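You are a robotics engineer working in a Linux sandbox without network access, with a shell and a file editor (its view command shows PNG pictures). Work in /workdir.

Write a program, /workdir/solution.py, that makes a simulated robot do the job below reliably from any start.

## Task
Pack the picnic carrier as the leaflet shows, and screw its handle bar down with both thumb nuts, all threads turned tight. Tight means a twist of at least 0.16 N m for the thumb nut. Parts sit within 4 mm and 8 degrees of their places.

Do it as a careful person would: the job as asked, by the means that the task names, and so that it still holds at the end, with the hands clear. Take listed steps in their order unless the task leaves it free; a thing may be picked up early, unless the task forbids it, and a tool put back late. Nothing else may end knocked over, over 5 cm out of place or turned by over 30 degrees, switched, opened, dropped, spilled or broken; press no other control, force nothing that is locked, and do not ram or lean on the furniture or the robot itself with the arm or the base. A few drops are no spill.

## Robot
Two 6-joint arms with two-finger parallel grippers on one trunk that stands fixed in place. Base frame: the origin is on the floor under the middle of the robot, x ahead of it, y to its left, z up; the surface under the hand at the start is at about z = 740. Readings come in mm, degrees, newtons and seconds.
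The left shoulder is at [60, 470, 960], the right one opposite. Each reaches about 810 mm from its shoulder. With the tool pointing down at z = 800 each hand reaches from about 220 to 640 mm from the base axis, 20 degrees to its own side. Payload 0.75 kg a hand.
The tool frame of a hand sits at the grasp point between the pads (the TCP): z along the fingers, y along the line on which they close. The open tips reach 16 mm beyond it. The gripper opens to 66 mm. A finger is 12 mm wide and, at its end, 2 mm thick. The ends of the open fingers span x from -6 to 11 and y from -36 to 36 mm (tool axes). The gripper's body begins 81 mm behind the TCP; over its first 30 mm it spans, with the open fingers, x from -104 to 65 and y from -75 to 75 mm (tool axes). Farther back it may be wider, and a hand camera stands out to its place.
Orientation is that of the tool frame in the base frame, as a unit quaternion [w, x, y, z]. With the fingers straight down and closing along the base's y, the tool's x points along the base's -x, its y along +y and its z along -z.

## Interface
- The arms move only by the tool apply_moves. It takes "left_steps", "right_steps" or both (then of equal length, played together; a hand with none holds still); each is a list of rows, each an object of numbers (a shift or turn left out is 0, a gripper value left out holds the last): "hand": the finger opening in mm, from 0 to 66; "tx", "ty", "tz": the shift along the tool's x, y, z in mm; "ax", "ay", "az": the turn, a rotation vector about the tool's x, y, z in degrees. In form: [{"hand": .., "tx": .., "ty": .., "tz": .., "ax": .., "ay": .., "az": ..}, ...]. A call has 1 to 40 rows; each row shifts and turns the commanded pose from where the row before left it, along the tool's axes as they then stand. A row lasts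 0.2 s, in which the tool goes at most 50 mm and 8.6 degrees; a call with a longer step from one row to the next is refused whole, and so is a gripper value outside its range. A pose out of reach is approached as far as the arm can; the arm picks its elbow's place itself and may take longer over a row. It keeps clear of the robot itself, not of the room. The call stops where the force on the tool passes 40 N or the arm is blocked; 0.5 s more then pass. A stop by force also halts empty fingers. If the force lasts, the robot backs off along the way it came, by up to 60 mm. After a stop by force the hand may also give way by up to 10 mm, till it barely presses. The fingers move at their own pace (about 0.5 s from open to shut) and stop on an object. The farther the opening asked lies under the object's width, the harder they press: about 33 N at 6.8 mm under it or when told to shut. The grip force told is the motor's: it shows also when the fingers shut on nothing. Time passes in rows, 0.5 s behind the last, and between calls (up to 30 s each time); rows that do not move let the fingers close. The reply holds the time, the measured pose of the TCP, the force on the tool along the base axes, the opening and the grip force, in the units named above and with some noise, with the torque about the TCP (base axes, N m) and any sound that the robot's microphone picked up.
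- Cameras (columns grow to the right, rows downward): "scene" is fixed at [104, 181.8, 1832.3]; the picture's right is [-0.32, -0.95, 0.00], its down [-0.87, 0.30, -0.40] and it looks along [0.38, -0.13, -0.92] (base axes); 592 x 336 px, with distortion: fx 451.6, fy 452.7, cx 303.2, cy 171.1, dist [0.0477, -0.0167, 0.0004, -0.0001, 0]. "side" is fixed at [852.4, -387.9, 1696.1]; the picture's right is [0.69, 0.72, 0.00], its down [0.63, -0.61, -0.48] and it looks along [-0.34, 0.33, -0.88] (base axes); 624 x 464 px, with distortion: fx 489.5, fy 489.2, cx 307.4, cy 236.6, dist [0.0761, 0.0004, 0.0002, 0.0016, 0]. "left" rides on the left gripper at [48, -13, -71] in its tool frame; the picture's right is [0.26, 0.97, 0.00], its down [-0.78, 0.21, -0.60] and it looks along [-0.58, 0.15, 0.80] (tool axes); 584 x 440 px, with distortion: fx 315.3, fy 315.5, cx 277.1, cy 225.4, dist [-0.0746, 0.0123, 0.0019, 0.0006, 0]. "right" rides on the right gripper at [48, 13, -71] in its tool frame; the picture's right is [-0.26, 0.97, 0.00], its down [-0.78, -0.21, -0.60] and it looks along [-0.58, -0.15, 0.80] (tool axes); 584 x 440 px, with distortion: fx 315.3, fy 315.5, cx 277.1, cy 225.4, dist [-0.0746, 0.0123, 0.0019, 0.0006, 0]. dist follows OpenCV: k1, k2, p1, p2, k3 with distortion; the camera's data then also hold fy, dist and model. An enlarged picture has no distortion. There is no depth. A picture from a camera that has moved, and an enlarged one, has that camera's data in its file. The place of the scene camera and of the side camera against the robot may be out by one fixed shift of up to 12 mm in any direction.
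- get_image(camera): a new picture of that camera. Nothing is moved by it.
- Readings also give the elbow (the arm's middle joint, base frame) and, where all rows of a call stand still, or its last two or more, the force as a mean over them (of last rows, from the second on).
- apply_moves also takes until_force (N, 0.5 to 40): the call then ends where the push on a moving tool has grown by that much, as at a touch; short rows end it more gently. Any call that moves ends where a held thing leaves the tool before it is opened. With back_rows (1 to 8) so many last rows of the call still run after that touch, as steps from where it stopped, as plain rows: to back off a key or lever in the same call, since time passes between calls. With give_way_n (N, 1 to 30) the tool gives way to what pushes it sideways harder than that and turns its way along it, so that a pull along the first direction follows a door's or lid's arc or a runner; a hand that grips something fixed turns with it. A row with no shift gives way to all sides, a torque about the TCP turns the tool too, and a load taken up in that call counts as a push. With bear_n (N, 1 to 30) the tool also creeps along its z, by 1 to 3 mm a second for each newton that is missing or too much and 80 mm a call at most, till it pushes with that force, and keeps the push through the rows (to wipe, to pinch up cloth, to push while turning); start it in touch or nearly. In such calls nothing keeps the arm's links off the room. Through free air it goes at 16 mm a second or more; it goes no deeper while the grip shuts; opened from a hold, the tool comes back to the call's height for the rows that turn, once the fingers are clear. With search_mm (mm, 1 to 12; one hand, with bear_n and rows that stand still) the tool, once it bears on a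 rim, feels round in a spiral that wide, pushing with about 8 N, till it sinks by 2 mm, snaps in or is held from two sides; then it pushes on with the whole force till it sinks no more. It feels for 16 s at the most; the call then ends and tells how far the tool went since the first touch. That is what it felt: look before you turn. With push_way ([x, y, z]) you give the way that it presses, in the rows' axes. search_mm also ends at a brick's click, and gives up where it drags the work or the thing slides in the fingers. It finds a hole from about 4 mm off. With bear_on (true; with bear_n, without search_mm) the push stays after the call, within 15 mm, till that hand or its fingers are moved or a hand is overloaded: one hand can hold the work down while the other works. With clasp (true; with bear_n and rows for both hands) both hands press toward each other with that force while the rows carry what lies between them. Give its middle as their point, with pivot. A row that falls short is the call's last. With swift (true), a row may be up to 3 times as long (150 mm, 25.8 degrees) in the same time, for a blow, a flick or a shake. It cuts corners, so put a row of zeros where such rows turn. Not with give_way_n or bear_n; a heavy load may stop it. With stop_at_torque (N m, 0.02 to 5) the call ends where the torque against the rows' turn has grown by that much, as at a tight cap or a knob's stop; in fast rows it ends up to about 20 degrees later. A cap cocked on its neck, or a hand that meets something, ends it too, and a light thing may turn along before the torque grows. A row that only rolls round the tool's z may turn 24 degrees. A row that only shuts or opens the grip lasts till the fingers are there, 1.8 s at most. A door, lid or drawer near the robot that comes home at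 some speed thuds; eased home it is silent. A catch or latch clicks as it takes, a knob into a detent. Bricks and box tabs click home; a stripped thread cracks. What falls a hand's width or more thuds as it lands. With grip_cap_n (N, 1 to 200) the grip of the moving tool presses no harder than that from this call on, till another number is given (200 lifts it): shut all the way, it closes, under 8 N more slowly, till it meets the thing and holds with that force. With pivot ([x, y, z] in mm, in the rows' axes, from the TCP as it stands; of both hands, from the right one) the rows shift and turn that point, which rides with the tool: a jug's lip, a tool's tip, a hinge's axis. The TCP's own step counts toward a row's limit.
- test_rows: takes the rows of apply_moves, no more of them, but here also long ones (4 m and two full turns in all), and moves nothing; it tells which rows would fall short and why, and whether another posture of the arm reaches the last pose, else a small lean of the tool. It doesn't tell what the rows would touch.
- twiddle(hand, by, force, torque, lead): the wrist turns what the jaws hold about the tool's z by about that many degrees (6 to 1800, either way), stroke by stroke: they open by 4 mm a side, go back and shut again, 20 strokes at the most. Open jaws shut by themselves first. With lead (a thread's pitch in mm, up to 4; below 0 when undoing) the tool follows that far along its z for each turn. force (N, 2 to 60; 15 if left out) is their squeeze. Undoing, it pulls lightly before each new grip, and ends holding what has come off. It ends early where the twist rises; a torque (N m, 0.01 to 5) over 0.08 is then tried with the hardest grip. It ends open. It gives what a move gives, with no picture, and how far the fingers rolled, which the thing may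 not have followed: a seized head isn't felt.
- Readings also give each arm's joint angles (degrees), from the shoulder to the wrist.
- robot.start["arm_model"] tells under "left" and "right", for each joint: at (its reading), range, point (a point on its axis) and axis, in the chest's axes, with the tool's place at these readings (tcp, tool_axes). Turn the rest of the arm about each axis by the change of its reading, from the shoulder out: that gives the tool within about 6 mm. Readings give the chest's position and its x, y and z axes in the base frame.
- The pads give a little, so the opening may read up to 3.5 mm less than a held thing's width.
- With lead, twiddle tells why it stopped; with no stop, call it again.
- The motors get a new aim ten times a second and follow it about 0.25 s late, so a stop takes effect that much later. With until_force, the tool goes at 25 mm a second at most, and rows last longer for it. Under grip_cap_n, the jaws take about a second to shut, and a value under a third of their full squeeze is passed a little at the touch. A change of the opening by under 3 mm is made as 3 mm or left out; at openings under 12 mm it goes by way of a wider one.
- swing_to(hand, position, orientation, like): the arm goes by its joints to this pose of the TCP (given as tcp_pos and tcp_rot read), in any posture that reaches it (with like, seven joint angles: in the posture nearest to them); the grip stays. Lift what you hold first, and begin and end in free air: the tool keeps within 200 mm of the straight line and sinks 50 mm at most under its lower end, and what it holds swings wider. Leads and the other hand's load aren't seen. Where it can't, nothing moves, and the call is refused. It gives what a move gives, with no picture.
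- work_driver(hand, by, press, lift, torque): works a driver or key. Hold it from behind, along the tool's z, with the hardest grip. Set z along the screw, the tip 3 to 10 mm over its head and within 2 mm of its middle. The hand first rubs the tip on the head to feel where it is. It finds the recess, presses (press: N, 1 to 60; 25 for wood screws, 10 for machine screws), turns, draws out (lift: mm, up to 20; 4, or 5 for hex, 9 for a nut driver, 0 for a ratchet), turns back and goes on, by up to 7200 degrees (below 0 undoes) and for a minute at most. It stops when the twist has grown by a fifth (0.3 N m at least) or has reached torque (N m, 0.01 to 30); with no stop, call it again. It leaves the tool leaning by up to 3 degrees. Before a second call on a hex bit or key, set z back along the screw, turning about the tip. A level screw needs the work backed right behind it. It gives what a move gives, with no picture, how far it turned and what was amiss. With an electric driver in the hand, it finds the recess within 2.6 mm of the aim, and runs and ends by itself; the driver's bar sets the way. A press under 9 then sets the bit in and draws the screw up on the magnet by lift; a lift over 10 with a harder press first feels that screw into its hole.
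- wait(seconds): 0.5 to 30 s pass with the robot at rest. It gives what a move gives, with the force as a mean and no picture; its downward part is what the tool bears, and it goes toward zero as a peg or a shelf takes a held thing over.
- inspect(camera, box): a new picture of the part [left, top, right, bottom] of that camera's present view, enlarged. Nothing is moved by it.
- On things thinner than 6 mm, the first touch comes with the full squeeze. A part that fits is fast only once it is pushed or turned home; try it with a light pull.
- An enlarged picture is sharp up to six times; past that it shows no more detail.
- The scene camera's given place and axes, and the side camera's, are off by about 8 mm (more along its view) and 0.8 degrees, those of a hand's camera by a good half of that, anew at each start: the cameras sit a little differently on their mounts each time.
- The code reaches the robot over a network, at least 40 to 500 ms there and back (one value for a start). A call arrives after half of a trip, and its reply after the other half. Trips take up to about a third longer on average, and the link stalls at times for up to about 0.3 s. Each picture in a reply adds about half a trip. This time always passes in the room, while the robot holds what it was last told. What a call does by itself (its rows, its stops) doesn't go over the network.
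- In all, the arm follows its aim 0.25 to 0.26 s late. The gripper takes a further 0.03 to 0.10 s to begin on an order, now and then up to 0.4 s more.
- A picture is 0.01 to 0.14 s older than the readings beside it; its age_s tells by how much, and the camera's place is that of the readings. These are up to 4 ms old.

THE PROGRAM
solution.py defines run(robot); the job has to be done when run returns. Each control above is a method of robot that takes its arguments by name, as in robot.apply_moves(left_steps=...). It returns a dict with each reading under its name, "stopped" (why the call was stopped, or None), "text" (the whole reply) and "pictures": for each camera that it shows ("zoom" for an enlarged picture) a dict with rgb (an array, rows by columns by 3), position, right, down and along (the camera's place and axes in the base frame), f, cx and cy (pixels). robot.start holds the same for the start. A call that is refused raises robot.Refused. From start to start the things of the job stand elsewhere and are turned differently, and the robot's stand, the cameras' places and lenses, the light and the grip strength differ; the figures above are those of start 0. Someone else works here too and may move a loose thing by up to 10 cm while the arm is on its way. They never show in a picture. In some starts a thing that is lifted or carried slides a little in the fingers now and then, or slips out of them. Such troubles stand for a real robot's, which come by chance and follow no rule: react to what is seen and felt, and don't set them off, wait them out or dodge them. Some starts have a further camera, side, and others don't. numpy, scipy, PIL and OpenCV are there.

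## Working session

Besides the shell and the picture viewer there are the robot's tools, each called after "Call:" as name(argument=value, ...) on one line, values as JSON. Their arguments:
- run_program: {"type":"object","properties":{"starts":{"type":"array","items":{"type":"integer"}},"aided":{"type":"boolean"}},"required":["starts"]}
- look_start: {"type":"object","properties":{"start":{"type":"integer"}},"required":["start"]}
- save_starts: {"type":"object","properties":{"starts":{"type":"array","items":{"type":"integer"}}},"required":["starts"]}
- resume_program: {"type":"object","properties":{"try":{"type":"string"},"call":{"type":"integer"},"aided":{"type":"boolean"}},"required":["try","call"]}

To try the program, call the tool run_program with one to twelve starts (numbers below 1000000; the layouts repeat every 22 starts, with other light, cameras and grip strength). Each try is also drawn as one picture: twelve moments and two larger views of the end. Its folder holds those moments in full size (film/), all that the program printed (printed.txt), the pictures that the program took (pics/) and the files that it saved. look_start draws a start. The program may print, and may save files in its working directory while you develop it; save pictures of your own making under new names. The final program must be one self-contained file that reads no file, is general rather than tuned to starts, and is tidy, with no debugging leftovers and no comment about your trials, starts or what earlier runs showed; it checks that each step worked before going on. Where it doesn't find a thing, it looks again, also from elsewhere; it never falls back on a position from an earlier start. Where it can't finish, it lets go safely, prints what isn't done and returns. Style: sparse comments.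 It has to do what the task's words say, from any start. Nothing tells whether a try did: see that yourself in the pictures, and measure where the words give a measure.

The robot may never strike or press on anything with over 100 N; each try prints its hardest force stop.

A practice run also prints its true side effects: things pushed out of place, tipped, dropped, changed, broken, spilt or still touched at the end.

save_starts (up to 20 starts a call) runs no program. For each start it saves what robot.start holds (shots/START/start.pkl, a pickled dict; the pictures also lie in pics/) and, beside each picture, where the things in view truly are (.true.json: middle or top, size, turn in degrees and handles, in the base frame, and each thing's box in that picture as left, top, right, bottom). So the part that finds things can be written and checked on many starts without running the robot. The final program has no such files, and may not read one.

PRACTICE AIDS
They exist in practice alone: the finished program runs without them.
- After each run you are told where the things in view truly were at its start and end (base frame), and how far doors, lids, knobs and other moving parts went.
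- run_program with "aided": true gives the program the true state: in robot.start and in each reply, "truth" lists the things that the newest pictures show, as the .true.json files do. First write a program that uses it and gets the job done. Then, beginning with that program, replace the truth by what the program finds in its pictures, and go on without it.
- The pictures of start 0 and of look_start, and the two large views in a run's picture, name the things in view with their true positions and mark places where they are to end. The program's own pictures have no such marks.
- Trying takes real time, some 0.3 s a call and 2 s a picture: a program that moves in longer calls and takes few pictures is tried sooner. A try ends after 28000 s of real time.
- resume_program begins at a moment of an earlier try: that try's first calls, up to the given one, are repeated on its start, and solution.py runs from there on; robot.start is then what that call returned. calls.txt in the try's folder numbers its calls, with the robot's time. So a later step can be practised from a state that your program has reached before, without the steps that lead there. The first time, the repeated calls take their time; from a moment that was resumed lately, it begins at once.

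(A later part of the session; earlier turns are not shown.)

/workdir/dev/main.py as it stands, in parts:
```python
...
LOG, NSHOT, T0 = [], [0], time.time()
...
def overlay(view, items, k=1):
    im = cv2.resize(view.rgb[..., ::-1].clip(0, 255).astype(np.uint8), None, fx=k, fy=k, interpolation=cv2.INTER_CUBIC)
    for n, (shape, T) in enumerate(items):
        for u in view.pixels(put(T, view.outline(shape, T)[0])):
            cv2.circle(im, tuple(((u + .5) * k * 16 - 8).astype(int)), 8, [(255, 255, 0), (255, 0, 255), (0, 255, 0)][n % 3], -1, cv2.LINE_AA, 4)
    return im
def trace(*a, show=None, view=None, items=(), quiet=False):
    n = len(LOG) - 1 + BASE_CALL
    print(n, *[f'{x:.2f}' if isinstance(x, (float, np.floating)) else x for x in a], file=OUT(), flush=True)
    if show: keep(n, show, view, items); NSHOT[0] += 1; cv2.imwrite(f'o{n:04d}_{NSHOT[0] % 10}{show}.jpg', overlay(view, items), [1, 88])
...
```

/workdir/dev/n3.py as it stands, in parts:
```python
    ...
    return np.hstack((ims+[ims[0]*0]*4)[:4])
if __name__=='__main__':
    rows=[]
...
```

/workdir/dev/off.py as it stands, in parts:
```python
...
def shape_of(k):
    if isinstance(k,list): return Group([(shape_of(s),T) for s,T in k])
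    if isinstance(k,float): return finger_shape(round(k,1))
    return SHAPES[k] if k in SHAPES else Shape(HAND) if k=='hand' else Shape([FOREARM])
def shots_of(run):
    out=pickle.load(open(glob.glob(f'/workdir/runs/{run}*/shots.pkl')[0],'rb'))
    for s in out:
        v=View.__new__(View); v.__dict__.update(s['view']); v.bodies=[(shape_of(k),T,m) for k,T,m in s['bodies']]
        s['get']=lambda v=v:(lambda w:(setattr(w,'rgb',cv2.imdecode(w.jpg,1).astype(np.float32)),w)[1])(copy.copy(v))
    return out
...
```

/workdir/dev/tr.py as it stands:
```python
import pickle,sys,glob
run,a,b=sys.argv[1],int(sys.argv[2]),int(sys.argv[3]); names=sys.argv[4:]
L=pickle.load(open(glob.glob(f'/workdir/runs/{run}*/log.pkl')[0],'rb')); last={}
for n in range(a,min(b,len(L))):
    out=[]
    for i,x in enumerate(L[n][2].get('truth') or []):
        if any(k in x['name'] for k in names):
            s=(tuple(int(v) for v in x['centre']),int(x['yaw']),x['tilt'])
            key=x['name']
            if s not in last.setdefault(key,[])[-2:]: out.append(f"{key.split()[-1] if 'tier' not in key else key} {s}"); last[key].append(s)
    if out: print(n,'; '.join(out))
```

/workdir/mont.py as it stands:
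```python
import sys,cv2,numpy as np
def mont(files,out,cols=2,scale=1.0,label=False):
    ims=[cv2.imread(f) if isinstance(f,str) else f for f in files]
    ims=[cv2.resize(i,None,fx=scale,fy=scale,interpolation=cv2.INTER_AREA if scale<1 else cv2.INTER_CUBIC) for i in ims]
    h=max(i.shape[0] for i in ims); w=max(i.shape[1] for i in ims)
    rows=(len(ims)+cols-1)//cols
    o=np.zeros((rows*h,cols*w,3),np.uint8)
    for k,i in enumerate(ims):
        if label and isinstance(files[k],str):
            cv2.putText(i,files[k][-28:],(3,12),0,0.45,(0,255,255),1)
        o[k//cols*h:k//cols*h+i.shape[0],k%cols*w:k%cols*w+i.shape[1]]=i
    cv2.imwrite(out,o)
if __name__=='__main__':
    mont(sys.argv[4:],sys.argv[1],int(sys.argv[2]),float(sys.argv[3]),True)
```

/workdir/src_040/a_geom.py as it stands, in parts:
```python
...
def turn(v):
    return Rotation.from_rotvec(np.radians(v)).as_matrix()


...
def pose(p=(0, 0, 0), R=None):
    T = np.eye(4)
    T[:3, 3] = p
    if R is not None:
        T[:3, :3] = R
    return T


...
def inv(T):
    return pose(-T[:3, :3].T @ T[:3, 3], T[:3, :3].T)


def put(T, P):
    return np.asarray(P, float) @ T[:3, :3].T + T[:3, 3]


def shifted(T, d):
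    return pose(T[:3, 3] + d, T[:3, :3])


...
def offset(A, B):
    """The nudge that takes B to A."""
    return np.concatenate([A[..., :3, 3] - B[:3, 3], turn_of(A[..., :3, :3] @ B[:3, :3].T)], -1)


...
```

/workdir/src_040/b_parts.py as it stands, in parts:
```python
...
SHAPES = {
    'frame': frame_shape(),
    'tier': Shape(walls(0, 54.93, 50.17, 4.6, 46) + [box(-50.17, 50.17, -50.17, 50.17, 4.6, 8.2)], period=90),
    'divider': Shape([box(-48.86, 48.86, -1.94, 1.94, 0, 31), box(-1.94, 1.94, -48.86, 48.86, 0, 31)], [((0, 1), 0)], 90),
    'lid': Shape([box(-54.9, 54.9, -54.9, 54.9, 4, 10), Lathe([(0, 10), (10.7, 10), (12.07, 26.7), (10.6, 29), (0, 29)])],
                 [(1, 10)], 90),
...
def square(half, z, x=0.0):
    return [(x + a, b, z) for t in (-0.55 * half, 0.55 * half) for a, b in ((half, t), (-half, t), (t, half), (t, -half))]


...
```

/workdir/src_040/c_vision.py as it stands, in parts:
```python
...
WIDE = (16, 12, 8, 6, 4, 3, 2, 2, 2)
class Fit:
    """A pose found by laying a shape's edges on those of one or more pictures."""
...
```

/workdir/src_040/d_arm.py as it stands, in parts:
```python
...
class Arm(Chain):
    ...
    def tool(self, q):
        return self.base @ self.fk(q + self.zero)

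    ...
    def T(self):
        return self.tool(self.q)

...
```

View /tmp/m.png

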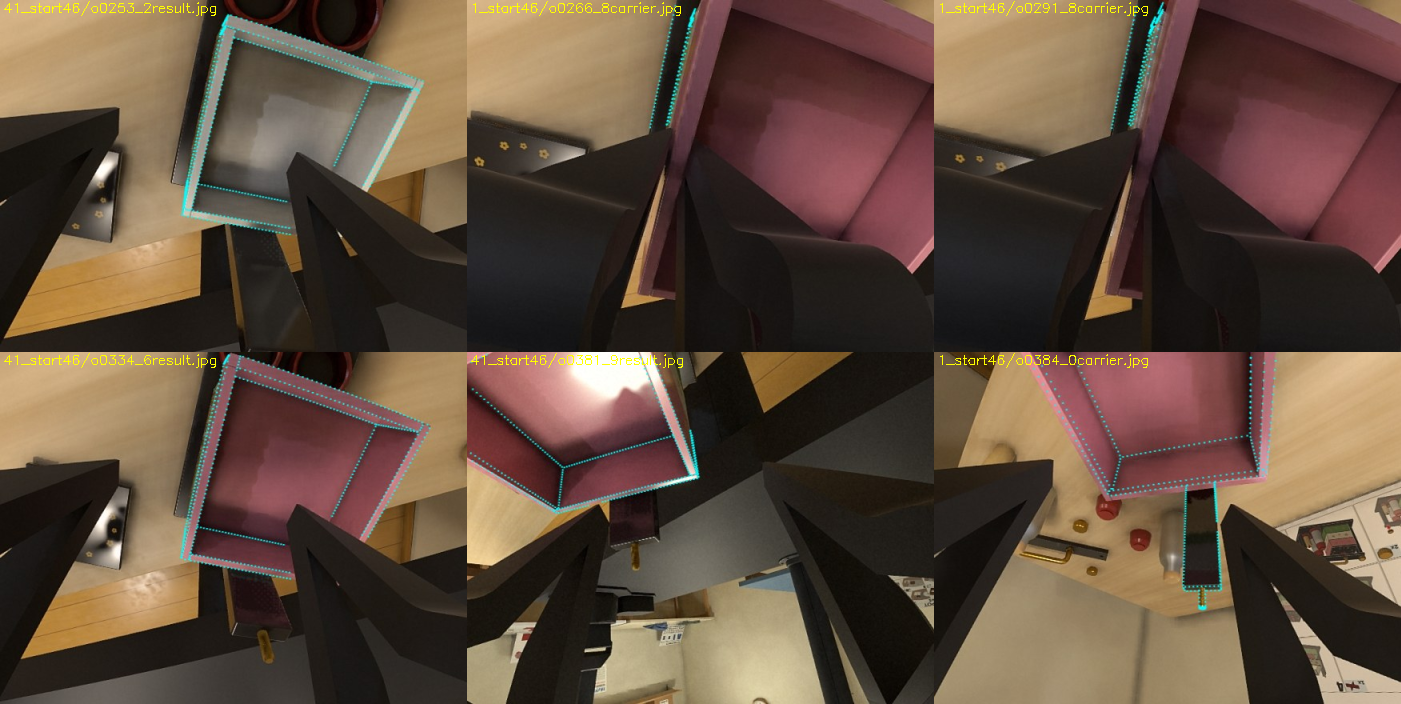

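```bash
cd /workdir && python3 - <<'E'
import glob,re,collections
C=collections.defaultdict(list)
for f in sorted(glob.glob('runs/04[01]*/trace.txt')+glob.glob('runs/03[5-9]*/trace.txt')):
    n=0;k=None
    for l in open(f):
        if ' took ' in l: n=0; k=l.split(' took ')[1].split(' left')[0].split(' right')[0]
        if ' aligned ' in l: n+=1
        if 'RESULT' in l or 'does not go' in l or 'does not start' in l: C[k].append(n)
for k,v in C.items(): print(k,sorted(collections.Counter(v).items()))
E
awk '$1>=425 && $1<=484' runs/041_start39/trace.txt | grep -v "wiggled" | cut -c1-110 | head -36; echo; awk '$1>=150 && $1<=206' runs/041_start47/trace.txt | grep -v "wiggled\|held" | cut -c1-110 | tail -22
```

```text
green tier [(1, 32), (2, 2), (6, 2), (7, 2)]
divider [(1, 31)]
white tier [(1, 25), (2, 3), (3, 1), (6, 1), (7, 1)]
pink tier [(1, 29), (7, 1)]
lid [(1, 25), (2, 3)]
shaker [(1, 27)]
flask [(1, 50), (2, 4)]
cup [(1, 49), (2, 2), (6, 1), (7, 1)]
bar [(1, 20), (2, 3), (4, 1), (8, 1)]
nut [(1, 43), (2, 3), (4, 2)]
432   aligned [ 1.14  2.31 25.95 -0.03 -0.15  0.48]
434   held 0.68 230 [-1.97  0.13 -1.17  0.1  -0.37 -0.02] gap 40.30
434   carrier 0.63 586 [0.03 0.14 0.03 0.04 0.01 0.03]
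434   bottom [-3.09  2.36 18.3   0.42  0.4  -0.16]
437   held 0.68 230 [-1.95  0.13 -1.21  0.13 -0.36 -0.02] gap 40.30
437   carrier 0.61 607 [ 0.06 -0.13  0.18 -0.01  0.    0.01]
445   aligned [ 1.46  0.59 26.46  0.34 -0.59  0.2 ]
447   held 0.66 230 [-1.96  0.12 -1.18  0.1  -0.37 -0.02] gap 40.30
447   carrier 0.60 583 [-0.07 -0.02  0.17 -0.1  -0.05 -0.06]
447   bottom [-0.11  2.9  20.12  0.43  0.36 -0.31]
450   held 0.68 230 [-1.94  0.12 -1.19  0.12 -0.35 -0.02] gap 40.30
450   carrier 0.62 595 [-0.36 -0.33 -0.54  0.07  0.1   0.04]
454   aligned [-2.1   0.41 22.84 -0.02  0.21  0.23]
456   held 0.67 230 [-1.97  0.14 -1.15  0.04 -0.4  -0.02] gap 40.30
456   carrier 0.64 568 [ 0.32  0.39  0.25  0.01 -0.06  0.01]
456   bottom [-2.17 -1.15 18.02 -0.02  0.33 -0.15]
459   held 0.66 230 [-1.96  0.12 -1.14  0.08 -0.36 -0.02] gap 40.30
459   carrier 0.61 609 [-0.06 -0.07  0.04  0.01  0.04  0.01]
467   aligned [ 1.35  0.19 25.41  0.05  0.21 -0.12]
469   held 0.66 230 [-1.97  0.11 -1.1   0.14 -0.35 -0.02] gap 40.30
469   carrier 0.62 580 [ 0.09 -0.08 -0.09 -0.04 -0.02 -0.  ]
469   bottom [-0.83  4.04 21.15  0.6   0.38  0.36]
472   held 0.66 230 [-1.96  0.11 -1.12  0.13 -0.33 -0.02] gap 40.30
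472   carrier 0.60 605 [-0.03  0.35  0.08  0.07 -0.   -0.  ]
480   aligned [ 0.91  1.79 26.79  0.3  -0.2  -0.12]
482   held 0.66 230 [-1.96  0.12 -1.08  0.1  -0.31 -0.02] gap 40.30
482   carrier 0.62 593 [ 0.1  -0.06 -0.05 -0.02 -0.    0.02]
482   bottom [-2.59  2.11 20.17  0.15  0.45 -0.03]
483 AGAIN the cup does not go in

169   bottom [-0.4   1.39  2.98  0.41 -0.06  0.2 ]
172   carrier 0.58 419 [-0.02  0.11 -0.04  0.    0.03 -0.  ]
175   aligned [-0.03 -1.6   7.45 -0.17  0.01  0.08]
177   carrier 0.57 381 [ 0.2  -0.08 -0.07  0.02 -0.02 -0.02]
177   bottom [ 1.03 -0.04  3.11  0.03  0.27 -0.1 ]
180   carrier 0.55 428 [ 0.03  0.08 -0.35 -0.02 -0.02  0.01]
184   aligned [-0.93  0.44  7.81 -0.    0.08 -0.3 ]
186   carrier 0.57 378 [ 0.13 -0.06  0.43  0.02  0.02 -0.02]
186   bottom [ 0.86  0.22  3.19 -0.68  0.02  0.19]
189   carrier 0.57 401 [-0.24  0.11 -0.06 -0.02  0.    0.03]
192   aligned [ 1.49  0.24  5.62 -0.11  0.19  0.3 ]
194   carrier 0.55 373 [-0.29 -0.02  0.09  0.02  0.01 -0.13]
194   bottom [ 0.96  3.22  3.35  0.28 -0.03 -0.2 ]
197   carrier 0.55 426 [ 0.22  0.01 -0.15 -0.01 -0.01  0.11]
198   aligned [0.07 0.49 7.09 0.33 0.12 0.  ]
200   carrier 0.55 380 [ 0.1  -0.1   0.17  0.01 -0.01  0.01]
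200   bottom [ 1.07  1.69  3.36  0.54 -0.03 -0.02]
201   centred [-0.41 -0.17  3.38  0.07  0.26 -0.36]
205   carrier 0.73 480 [ 0.   -0.16 -0.39  0.04  0.   -0.02]
205 RESULT green tier 0.29 0.50 [ 0.41 -0.48  4.47 -0.72 -0.69 -0.36]
205 AGAIN the green tier does not sit right
206 put right green tier 0.97 2.88 0 10.00
```

```bash
cd /workdir && awk '$1>=270 && $1<=440' runs/041_start45/trace.txt | grep -v "wiggled\|carrier\|search\|regis" | uniq | cut -c1-130 | head -50; python3 dev/tr.py 041_start45 275 430 shaker
```

```text
271 RESULT lid 0.60 0.75 [-0.08 -0.08  0.77  0.1   0.12 -0.01]
271 fetch shaker 7.33 0 [336.04  92.86]
274 spot shaker 0.27 0.54 [-0.37  2.36  0.03  0.   -0.    0.  ] 1.00
277   near shaker 0.28 0.53 1.00 169 [ 0.24 -0.28  0.16 -0.02 -0.05 -0.  ]
282 took shaker right tilt 14.00 gap 8.20 [ 0.51 -0.21  0.49  0.21 -0.03  0.1 ] q [ 18.  20. 118.   5.  28. -17.]
284   held 0.72 140 [ 0.79 -0.06  0.72 -0.19 -0.15  0.05] gap 8.20
287   held 0.40 101 [  5.96  -0.66  -4.57  -0.12 -37.86  -0.58] gap 8.50
287   askew 37.86 84.37 inf
287 AGAIN the shaker has slid too far in the fingers
291   held 0.50 130 [  6.31  -0.74  -4.46   0.61 -38.    -0.59] gap 8.50
293   down [ 1.09  1.19 -0.28  0.21 -0.41 -0.11]
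298 spot shaker 0.06 0.11 [ 7.68  7.53 -0.   -0.    0.   -0.  ] 1.00
298 AGAIN the shaker is not as it was
310   leads [(0.45, [490.0, 33.0, 754.0], 90), (0.47, [490.0, 33.0, 754.0], 93)]
320   study shaker 0.31 [488.26  31.79 755.9 ] 90.25
320 put right shaker 90.00 12.57 1 110.00
323 spot shaker 0.33 0.50 [ 0.45  0.99 -0.02  0.    0.    0.06] 1.00
327   near shaker 0.35 0.58 1.00 180 [-0.03 -0.05 -0.35  0.07  0.01 -0.03]
337 took shaker left tilt 110.00 gap 26.50 [-0.53  0.12 -0.09 -0.21 -0.03 -0.3 ] q [ -44.   74.   34.  -13.   57. -130.]
340   held 0.55 165 [-0.34  0.23 -0.32 -0.03  0.23  0.09] gap 26.50
342   down [ 1.79  1.79 -0.44  0.1  -0.31  0.56]
347 spot shaker 0.38 0.56 [ 1.7   1.36  0.13  0.   -0.    0.75] 1.01
347 put right shaker 90.00 2.33 0 42.00
349 spot shaker 0.24 0.50 [  33.35   60.03    0.     -0.      0.   -179.85] 1.00
349 AGAIN the shaker stands elsewhere
350 put right shaker 90.00 4.49 0 54.00
353 spot shaker 0.28 0.55 [ 1.1   2.14  0.03 -0.    0.   -0.19] 1.00
357   near shaker 0.27 0.54 1.00 193 [ 0.19  0.17  0.27 -0.02  0.01 -0.17]
364 took shaker left tilt 54.00 gap 26.50 [ 0.49 -0.09 -0.17  0.13  0.12  0.26] q [  -0.   42.  107.   75.   32. -123.]
366   held 0.68 195 [ 0.11  0.15 -0.56  0.03  0.25  0.05] gap 26.50
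368   down [ 0.79  0.74  8.93 -0.18  0.31  0.36]
373 spot shaker 0.20 0.39 [ 0.64  0.9   0.01  0.   -0.    0.02] 1.00
373 fetch shaker 6.13 0 [336.91  96.14]
375 spot shaker 0.18 0.37 [ 7.28  1.33  0.01 -0.01 -0.   -0.  ] 1.00
378   near shaker 0.13 0.26 1.00 171 [-0.07 -0.22 -0.   -0.03 -0.02 -0.  ]
387 AGAIN the fingers met something at the shaker
388 fetch shaker 6.13 0 [336.91  96.14]
390 spot shaker 0.30 0.44 [-29.    87.73  14.06  87.78 -37.16  57.44] 1.00
390 AGAIN the shaker is not as it was
402   leads [(0.41, [408.0, 648.0, 754.0], 90), (0.41, [408.0, 648.0, 753.0], 90)]
412   study shaker 0.33 [410.54 645.61 754.4 ] 89.78
412 put right shaker 90.00 3.02 0 54.00
414 spot shaker 0.35 0.58 [-0.32  1.56  0.    0.    0.    0.06] 1.00
416   near shaker 0.31 0.58 1.00 191 [ 0.15 -0.53  0.21 -0.2  -0.05 -0.09]
423 took shaker left tilt 54.00 gap 26.50 [-0.85 -0.59 -0.05  0.15 -0.18 -0.39] q [   1.   46.   99.   48.   54. -134.]
425   held 0.52 198 [-1.06  0.22 -0.57 -0.03 -0.09 -0.06] gap 26.50
427   down [-0.23  1.    0.18 -0.16  0.31  0.21]
432 spot shaker 0.35 0.64 [ -0.1    0.91   0.     0.     0.   164.68] 1.00
432 fetch shaker 6.16 0 [336.91  96.14]
434 spot shaker 0.29 0.59 [ 1.3  -0.12  0.01  0.   -0.01  0.  ] 1.00
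275 shaker ((393, -350, 780), 159, 0)
281 shaker ((393, -350, 780), 158, 1)
283 shaker ((340, 105, 990), -157, 14)
285 shaker ((341, 98, 824), -146, 13)
286 shaker ((340, 97, 814), -146, 12)
287 shaker ((340, 96, 812), -146, 12)
288 shaker ((339, 96, 834), -145, 11)
289 shaker ((340, 97, 832), -145, 12)
290 shaker ((492, 8, 805), 44, 38)
292 shaker ((489, 9, 785), 44, 37)
293 shaker ((490, 9, 779), 44, 38)
294 shaker ((491, 9, 779), 44, 38)
295 shaker ((492, -7, 754), 6, 90)
338 shaker ((542, 498, 779), -172, 102)
339 shaker ((486, 591, 779), 151, 90)
341 shaker ((484, 590, 760), 150, 90)
342 shaker ((483, 591, 754), 150, 90)
363 shaker ((484, 590, 754), 150, 90)
364 shaker ((484, 590, 755), 150, 90)
365 shaker ((434, 556, 795), 75, 180)
366 shaker ((435, 556, 795), 75, 180)
367 shaker ((433, 556, 780), 76, 179)
368 shaker ((434, 556, 780), 76, 180)
379 shaker ((435, 556, 780), 76, 178)
380 shaker ((435, 556, 780), 76, 179)
387 shaker ((437, 556, 780), 76, 176)
388 shaker ((436, 556, 780), 76, 176)
389 shaker ((421, 607, 754), 14, 90)
422 shaker ((421, 606, 754), 14, 90)
424 shaker ((403, 558, 805), -134, 1)
426 shaker ((403, 556, 786), -134, 0)
427 shaker ((403, 556, 780), -134, 0)
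```

```bash
cd /workdir && python3 dev/tr.py 041_start39 400 500 cup flask lid frame | cut -c1-200 | head -30; echo; python3 dev/tr.py 041_start47 135 240 green frame | awk 'NR%3==1' | cut -c1-150; grep -h "took green\|fetch green" runs/041_start47/trace.txt; awk '$1>=395 && $1<=424' runs/041_start39/trace.txt | cut -c1-110;  R=runs/041_start45; python3 mont.py /tmp/m.png 3 0.8 $R/o0284*held* $R/o0287*held* $R/o0349*spot* runs/041_start39/o0434*carrier* runs/041_start47/o0200*carrier* runs/041_start47/o0205*result*
```

```text
400 frame ((361, 2, 836), -90, 0); tier lid ((360, 48, 895), 90, 0); flask ((394, -45, 812), -73, 0); cup ((398, -44, 924), 103, 1); flask ((329, -45, 812), 162, 0); cup ((327, -46, 864), -66, 0)
401 cup ((396, -45, 891), 102, 1)
403 cup ((396, -45, 886), 102, 0); cup ((327, -46, 864), -66, 0)
404 cup ((395, -45, 886), 103, 0)
406 cup ((395, -45, 887), 103, 0); cup ((327, -46, 864), -66, 0)
407 cup ((395, -45, 887), 102, 0)
408 cup ((395, -43, 888), 103, 1); cup ((327, -46, 864), -66, 0)
409 cup ((394, -44, 886), 103, 1)
410 cup ((393, -47, 886), 102, 1); cup ((327, -46, 864), -66, 0)
411 cup ((396, -44, 882), 103, 0)
413 cup ((397, -42, 889), 103, 1); cup ((327, -46, 864), -66, 0)
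414 cup ((396, -44, 891), 102, 1)
415 cup ((396, -44, 891), 102, 0); cup ((327, -46, 864), -66, 0)
416 cup ((395, -44, 887), 103, 1)
417 cup ((394, -46, 886), 103, 0); cup ((327, -46, 864), -66, 0)
419 cup ((394, -46, 884), 103, 0)
420 cup ((396, -44, 881), 103, 1); cup ((327, -46, 864), -66, 0)
422 cup ((397, -42, 889), 103, 1)
423 cup ((395, -44, 890), 103, 0); cup ((327, -46, 864), -66, 0)
425 cup ((396, -44, 888), 103, 0)
426 cup ((395, -44, 886), 103, 0); cup ((327, -46, 864), -66, 0)
428 cup ((395, -44, 885), 103, 0)
429 cup ((393, -43, 885), 103, 0); cup ((327, -46, 864), -66, 0)
430 cup ((394, -43, 888), 102, 0)
431 cup ((394, -43, 889), 103, 0); cup ((327, -46, 864), -66, 0)
432 cup ((395, -43, 889), 103, 0)
433 cup ((396, -43, 882), 103, 1); cup ((327, -46, 864), -66, 0)
435 cup ((399, -40, 893), 102, 1)
436 cup ((396, -44, 892), 103, 1); cup ((327, -46, 864), -66, 0)
438 cup ((396, -45, 891), 103, 1)

135 frame ((395, 18, 836), -105, 0); green tier ((624, 478, 763), -38, 0)
144 green tier ((405, 60, 966), -15, 5)
148 green tier ((413, 62, 783), -16, 1)
151 green tier ((413, 64, 784), -15, 1)
155 green tier ((414, 61, 785), -15, 2)
159 green tier ((414, 62, 786), -15, 2)
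162 green tier ((414, 62, 780), -15, 2)
167 green tier ((414, 64, 784), -15, 2)
171 green tier ((413, 61, 789), -15, 2)
175 green tier ((413, 61, 785), -15, 2)
179 green tier ((411, 63, 782), -15, 2)
182 green tier ((413, 62, 786), -15, 1)
185 green tier ((414, 62, 780), -15, 2)
188 green tier ((412, 62, 784), -15, 3)
192 green tier ((415, 63, 783), -15, 2)
195 green tier ((416, 60, 785), -16, 3)
198 green tier ((413, 63, 784), -15, 2)
202 green tier ((413, 63, 780), -15, 2)
217 green tier ((584, 114, 767), -90, 0)
234 green tier ((406, 62, 964), -15, 1)
238 green tier ((409, 65, 787), -15, 0)
134 fetch green tier 0.09 0 [405.75  67.4 ]
142 took green tier left tilt 0.00 gap 4.30 [ 0.65 -0.02  0.34 -0.04  0.01  0.1 ] q [-3. 60. 57. -2. 62. 33.]
214 took green tier left tilt 10.00 gap 4.30 [-0.18  0.51  0.64 -0.03  0.13 -0.24] q [-55.  59.  54.   5.  58. -45.]
223 fetch green tier 1.20 0 [406.55  67.27]
233 took green tier left tilt 10.00 gap 4.30 [ 0.42  0.43 -1.07 -0.04 -0.14 -0.23] q [-34.  70.  37. -11.  67.  57.]
395   near cup 0.39 0.69 1.00 211 [ 0.21  0.19  0.21 -0.08 -0.03  0.  ]
398 took cup right tilt 0.00 gap 40.30 [-0.97  0.07  0.26 -0.08 -0.12 -0.27] q [ 27.  26. 128.   1.  25.  -4.]
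400   held 0.66 230 [-2.13  0.01 -0.73  0.32 -0.12  0.  ] gap 40.30
400   carrier 0.64 616 [-0.19  0.05  0.04 -0.01 -0.01 -0.16]
402   held 0.64 230 [-2.06  0.06 -0.97  0.28 -0.25 -0.01] gap 40.30
402   carrier 0.61 603 [-0.11  0.07 -0.46 -0.   -0.04 -0.03]
410   aligned [-0.78 -0.94 22.43 -0.06  0.35 -0.31]
411   wiggled 13 [ 1.83  1.5  18.11  0.22 -0.43  0.1 ]
412   held 0.65 230 [-2.01  0.11 -1.1   0.19 -0.31 -0.01] gap 40.30
412   carrier 0.61 581 [ 0.22 -0.1   0.14 -0.06 -0.03  0.  ]
412   bottom [-1.51  1.64 18.08  0.3   0.25  0.22]
415   held 0.65 230 [-1.98  0.11 -1.17  0.17 -0.33 -0.01] gap 40.30
415   carrier 0.61 601 [-0.1   0.04 -0.06  0.04  0.05  0.03]
419   aligned [ 0.31  0.03 21.15  0.06  0.14  0.17]
420   wiggled 13 [ 1.85  1.94 17.33  0.32 -0.48 -0.08]
421   held 0.66 230 [-1.98  0.13 -1.17  0.12 -0.35 -0.02] gap 40.30
421   carrier 0.62 578 [ 0.02  0.02  0.07 -0.   -0.01  0.02]
421   bottom [-1.96  1.84 17.42  0.51  0.29 -0.01]
424   held 0.68 230 [-1.97  0.12 -1.19  0.13 -0.35 -0.02] gap 40.30
424   carrier 0.63 605 [ 0.01 -0.09 -0.16 -0.01 -0.   -0.01]
```

View /tmp/m.png

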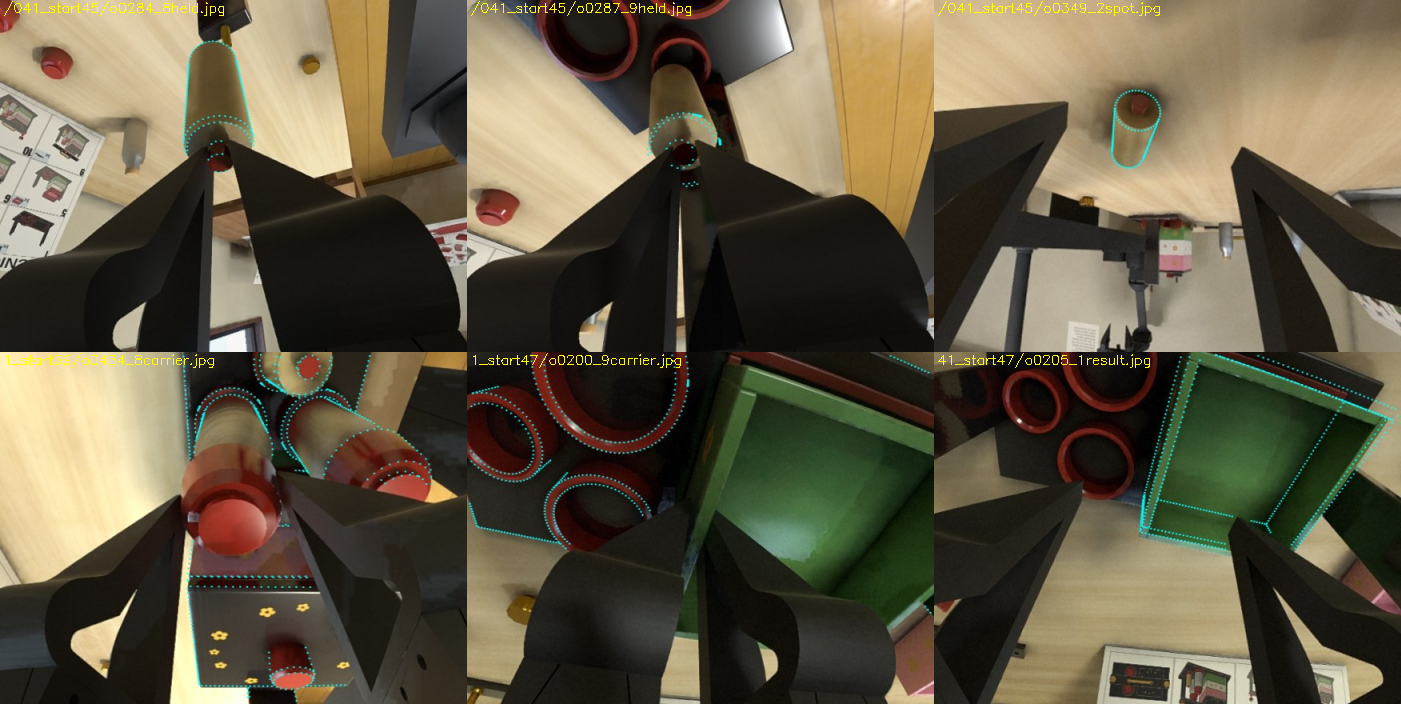

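```bash
cd /workdir && grep "held" runs/041_start47/trace.txt | awk '$1>=140 && $1<=170' | cut -c1-100; python3 - <<'E'
import glob,re,collections,numpy as np
C=collections.defaultdict(list)
for f in sorted(glob.glob('runs/04[01]*/trace.txt')+glob.glob('runs/03[5-9]*/trace.txt')):
    k=None
    for l in open(f):
        if ' took ' in l: k=l.split(' took ')[1].split(' left')[0].split(' right')[0].split()[-1]
        if ' wiggled ' in l:
            low=float(l.split()[2]); v=np.array(l[l.index('[')+1:l.index(']')].split(),float); C[k].append([v[2]-low,np.hypot(*v[:2])])
for k,v in C.items(): print(k,len(v),np.percentile(v,[5,25,50,75,90,97],axis=0).T.round(1).tolist())
E
cat dev/n8.py | head -50
```

```text
144   held 0.60 376 [ 4.54 -0.1  -2.37  0.3   1.09 -0.02] gap 4.30
147   held 0.61 378 [ 4.48 -0.03 -2.38  0.46  1.04 -0.17] gap 4.30
154   held 0.60 372 [ 4.7  -0.1  -2.48  0.15  1.22 -0.08] gap 4.30
157   held 0.58 373 [ 4.72 -0.12 -2.5   0.24  1.24 -0.06] gap 4.30
163   held 0.57 370 [ 4.89 -0.19 -2.6   0.04  1.35 -0.16] gap 4.30
166   held 0.53 372 [ 4.85 -0.18 -2.55  0.14  1.32 -0.18] gap 4.30
169   held 0.54 371 [ 4.8  -0.2  -2.59 -0.1   1.26 -0.31] gap 4.30
tier 145 [[1.3, 2.2, 3.0, 4.7, 6.2, 6.9], [0.4, 0.7, 1.2, 1.6, 2.4, 3.9]]
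divider 33 [[-1.8, -0.4, 0.2, 1.3, 2.2, 3.1], [0.3, 0.5, 0.7, 1.2, 1.6, 1.7]]
lid 55 [[2.0, 2.8, 3.8, 5.1, 6.0, 6.5], [0.3, 0.9, 1.3, 1.7, 2.0, 2.5]]
shaker 29 [[-1.5, -0.2, 0.2, 0.7, 1.4, 2.1], [0.2, 0.8, 1.1, 1.6, 2.1, 2.8]]
flask 58 [[-2.3, -0.5, 0.5, 1.6, 3.1, 4.7], [0.4, 0.7, 1.1, 1.4, 1.9, 2.1]]
cup 66 [[-1.8, -0.0, 0.9, 1.9, 5.5, 8.3], [0.4, 0.8, 1.2, 1.8, 3.0, 4.1]]
bar 38 [[-3.6, -1.2, 0.6, 9.9, 13.0, 13.1], [0.4, 0.7, 1.2, 2.3, 3.6, 6.3]]
exec(open('/workdir/dev/off.py').read())
import re
num=lambda l:np.array(list(map(float,re.search(r'\[(.*?)\]',l).group(1).split())))
pad=np.array([3,0,10.])
def refit(view,shape,held,nominal,sig):
    if sig is not None:
        d=offset(held@inv(nominal)@pose(pad),pose(pad)); prior=nudged(pose(pad),d*[1,0,1,0,1,0])@pose(-pad)@nominal
    else: prior=held; sig=[0.8,0.5,0.7,1,1.2,1]
    T,R,p=view.tool@held,view.tool[:3,:3],put(view.tool,pad); L=block_diag(R,R); L[:3,3:]=np.radians(np.cross(R.T,T[:3,3]-p)).T
    f=Fit([(view,shape)],T,L@np.diag(np.square(sig))@L.T,view.tool@prior,WIDE); return inv(view.tool)@f.T,f.score
rows=[]
for run in sorted(glob.glob('/workdir/runs/0[34]*')):
    if not os.path.exists(run+'/shots.pkl') or os.path.basename(run)<'031': continue
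    S=shots_of(os.path.basename(run)); H={s['n']:s for s in S if s['show']=='held'}; seq=[]
    for l in open(run+'/trace.txt'):
        if ' took ' in l: seq=[]; kind='tier' if 'tier' in l else None; bots=[]
        elif '  held ' in l and kind: seq.append((int(l.split()[0]),num(l)))
        elif '  bottom ' in l and kind: bots.append((len(seq)-1,num(l)))
        elif ('RESULT' in l or 'does not go in' in l) and seq and kind and bots and 'tool' in H[seq[0][0]]['view']:
            s=H[seq[0][0]]; h0=inv(s['view']['tool'])@s['items'][0][1]; nominal=pose(pad)@inv(nudged(pose(pad),seq[0][1]))@h0
            out=[]; k,b=bots[-1]; old=H[seq[k][0]]['items'][0][1]
            for sig in (None,[0.8,0.5,0.7,1,1.2,1],[0.8,0.25,0.7,0.6,1.2,0.6],[0.8,0.25,1.2,0.6,1.2,0.6]):
                held=h0 if np.abs(seq[0][1]).max()>3 else nominal
                for n,_ in seq[:k+1]: v=H[n]['get'](); held,sc=refit(v,SHAPES['tier'],held,nominal,sig)
                out.append(b[2]+(v.tool@held-old)[2,3])
            rows.append([b[2]]+out); 
            if np.abs(rows[-1]).max()>2: print(os.path.basename(run),seq[k][0],len(bots),seq[k][1],np.array(rows[-1]),flush=True)
            seq=[]
rows=np.array(rows); print(len(rows),rows.mean(0),rows.std(0))
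```

```bash
cd /workdir && cat > dev/q1.py <<'E'
exec(open('/workdir/dev/off.py').read())
import re
def held_shot(run,n):
    s=[s for s in shots_of(run) if s['n']==n and s['show']=='held'][0]; return s,s['get']()
def scan(run,n,ref,pad,swings,xs):
    s,v=held_shot(run,n); kind=s['items'][0][0]; sh=SHAPES[kind]
    r,rv=held_shot(run,ref); T0=v.tool@inv(rv.tool)@r['items'][0][1]
    R=v.tool[:3,:3]; p=put(v.tool,pad); out=[]
    for a in swings:
        for x in xs:
            T=shifted(pose(p,turn(R[:,1]*a))@pose(-p)@T0,R[:,0]*x)
            L=block_diag(R,R); L[:3,3:]=np.radians(np.cross(R.T,T[:3,3]-p)).T
            f=Fit([(v,sh)],T,L@np.diag(np.square([4,0.7,4,1.5,4,1.5]))@L.T,None,WIDE[2:])
            d=offset(inv(v.tool)@f.T@inv(inv(v.tool)@T0)@pose(pad),pose(pad)); out.append((f,d)); print(a,x,round(f.score,2),f.count,d.round(1))
    return v,sh,out
if __name__=='__main__':
    v,sh,o=scan('041_start47',147,147,np.array([3,0,10.]),[0],range(-4,13,2))
    v2,sh2,o2=scan('041_start45',287,284,np.array([3,0,13.]),range(-36,1,6),[0])
    cv2.imwrite('/tmp/m.png',np.vstack([np.hstack([overlay(v,[(sh,o[k][0].T)]) for k in (2,5)]),np.hstack([overlay(v2,[(sh2,o2[k][0].T)]) for k in (3,4)])]))
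E
timeout 300 python3 dev/q1.py
```

```text
0 -4 0.5 298 [-5.   0.1  0.2  0.1 -0.9  0.1]
0 -2 0.4 302 [-2.3  0.1 -0.   0.1 -1.1  0. ]
0 0 0.62 378 [-0.   0.1  0.1  0.  -0.1 -0.1]
0 2 0.45 317 [ 1.6  0.1  0.1  0.3 -3.   0.4]
0 4 0.53 293 [ 4.1 -0.  -0.1 -0.   0.8 -0. ]
0 6 0.56 250 [ 4.7  0.1  0.2  0.1 -0.8  0. ]
0 8 0.48 235 [ 8.6  0.   0.1  0.1 -1.4  0.3]
0 10 0.48 234 [ 9.5  0.   0.1  0.1 -1.4  0.3]
0 12 0.53 220 [14.5  0.1  0.1  0.1 -1.2  0.2]
-36 0 0.11 85 [  0.9   0.    0.3  -0.  -36.   -0. ]
-30 0 0.16 99 [  1.2  -0.2  -0.2   0.1 -30.1  -0. ]
-24 0 0.21 123 [  2.   -0.3  -1.1   0.4 -23.6  -0. ]
-18 0 0.18 126 [  1.4  -0.3  -0.5   0.3 -18.5  -0.1]
-12 0 0.16 135 [  0.9  -0.2   0.1   0.2 -12.   -0. ]
-6 0 0.2 139 [ 0.7 -0.   0.4 -0.2 -5.7  0. ]
0 0 0.26 143 [ 1.  -0.1 -0.4  0.4 -0.7 -0.1]
```

View /tmp/m.png

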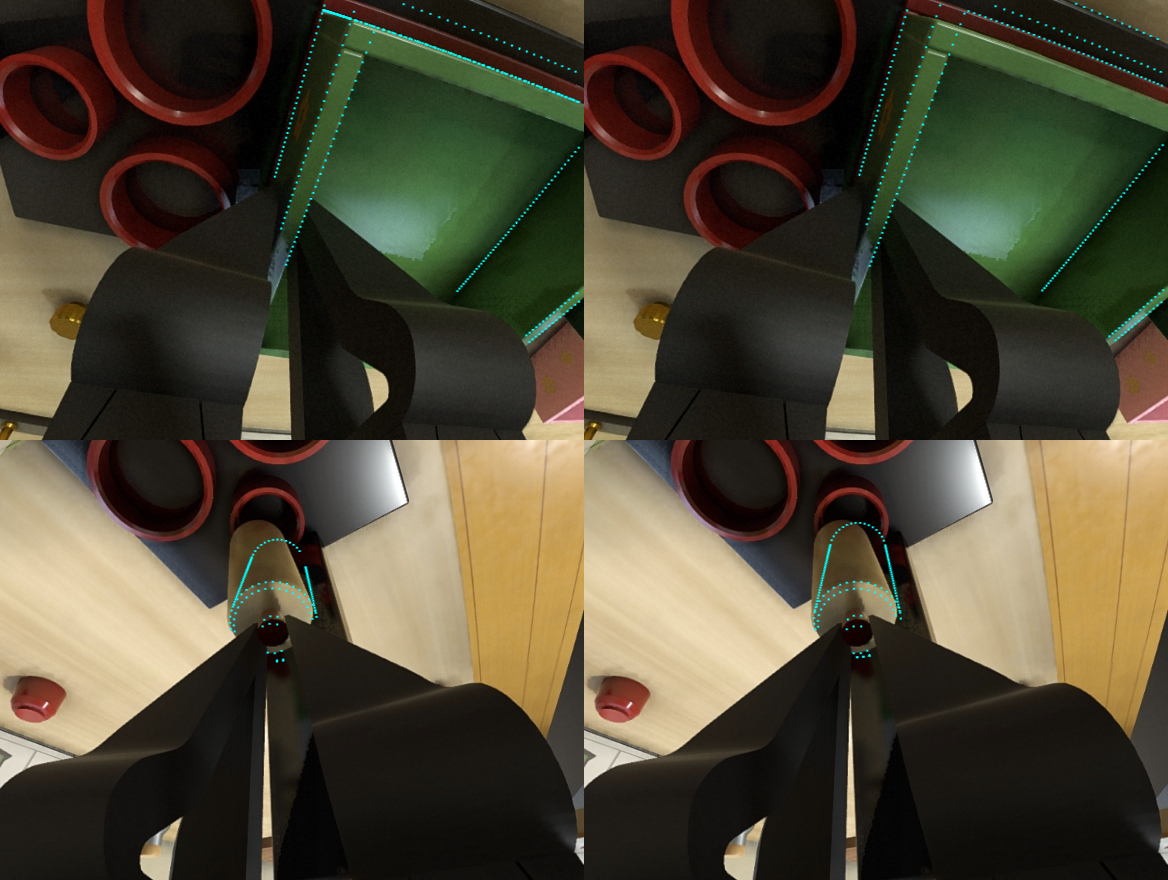

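```bash
cd /workdir && cat > dev/q2.py <<'E'
exec(open('/workdir/dev/off.py').read())
rows=[]
for run in sorted(glob.glob('/workdir/runs/041*')):
    S=shots_of(os.path.basename(run)); 
    for s in S:
        if s['show']!='carrier' or not any(b[0]=='tier' and b[2]==1.0 and b[1][2,3]>750 for b in s['bodies']): continue
        v=s['get'](); sh=shape_of(s['items'][0][0]); T=s['items'][0][1]; old=s['things'][0][1]
        f=Fit([(v,sh)],T,np.array([3,3,1.5,.3,.3,1.2]),None,WIDE[5:])
        C=np.linalg.inv(f.information+np.diag(1/np.square([3,3,1.5,.3,.3,1.2]))); w,V=np.linalg.eigh(C[:2,:2]); d=offset(T,old)[:2]@V
        rows.append([f.count,f.score,*np.sqrt(w),*np.abs(d)])
        if '46' in run[-2:] and s['n']<330: print(s['n'],np.array(rows[-1]))
rows=np.array(rows)
for lo,hi in zip((0,.1,.15,.2,.3,.45,.7,1.2),(.1,.15,.2,.3,.45,.7,1.2,9)):
    r=rows[(rows[:,3]>=lo)&(rows[:,3]<hi)]
    if len(r): print(lo,hi,len(r),'count',np.median(r[:,0]),'rms strong/weak',np.sqrt((r[:,4:]**2).mean(0)))
E
timeout 550 python3 dev/q2.py
```

```text
179 [100.     0.86   0.28   0.84   0.56   0.39]
197 [222.     0.8    0.19   0.3    0.49   0.81]
234 [183.     0.72   0.28   0.66   0.05   0.21]
245 [140.     0.78   0.2    0.98   0.05   2.69]
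253 [283.     0.74   0.18   0.41   0.42   2.79]
263 [218.     0.64   0.28   0.82   0.14   0.2 ]
266 [151.     0.74   0.24   1.36   0.22   2.02]
275 [216.     0.62   0.23   1.59   0.11   1.94]
278 [190.     0.64   0.24   1.18   0.14   0.13]
283 [211.     0.67   0.23   1.38   0.04   0.83]
286 [218.     0.66   0.25   1.13   0.11   0.1 ]
291 [213.     0.61   0.25   1.03   0.36   0.87]
294 [227.     0.6    0.24   0.98   0.1    0.13]
302 [182.     0.68   0.24   0.96   0.26   1.16]
305 [187.     0.65   0.24   1.01   0.12   0.2 ]
310 [177.     0.68   0.24   0.83   0.     0.06]
313 [192.     0.64   0.24   1.03   0.04   0.12]
318 [213.     0.6    0.23   1.68   0.38   1.92]
321 [175.     0.67   0.24   1.07   0.58   1.69]
327 [211.     0.61   0.25   1.35   0.29   1.25]
0.1 0.15 23 count 413.0 rms strong/weak [0.19 0.19]
0.15 0.2 25 count 460.0 rms strong/weak [0.2  0.19]
0.2 0.3 11 count 419.0 rms strong/weak [0.17 0.29]
0.3 0.45 65 count 428.0 rms strong/weak [0.42 0.48]
0.45 0.7 24 count 189.5 rms strong/weak [0.28 0.5 ]
0.7 1.2 21 count 192.0 rms strong/weak [0.29 0.86]
1.2 9 18 count 181.0 rms strong/weak [0.48 1.07]
```

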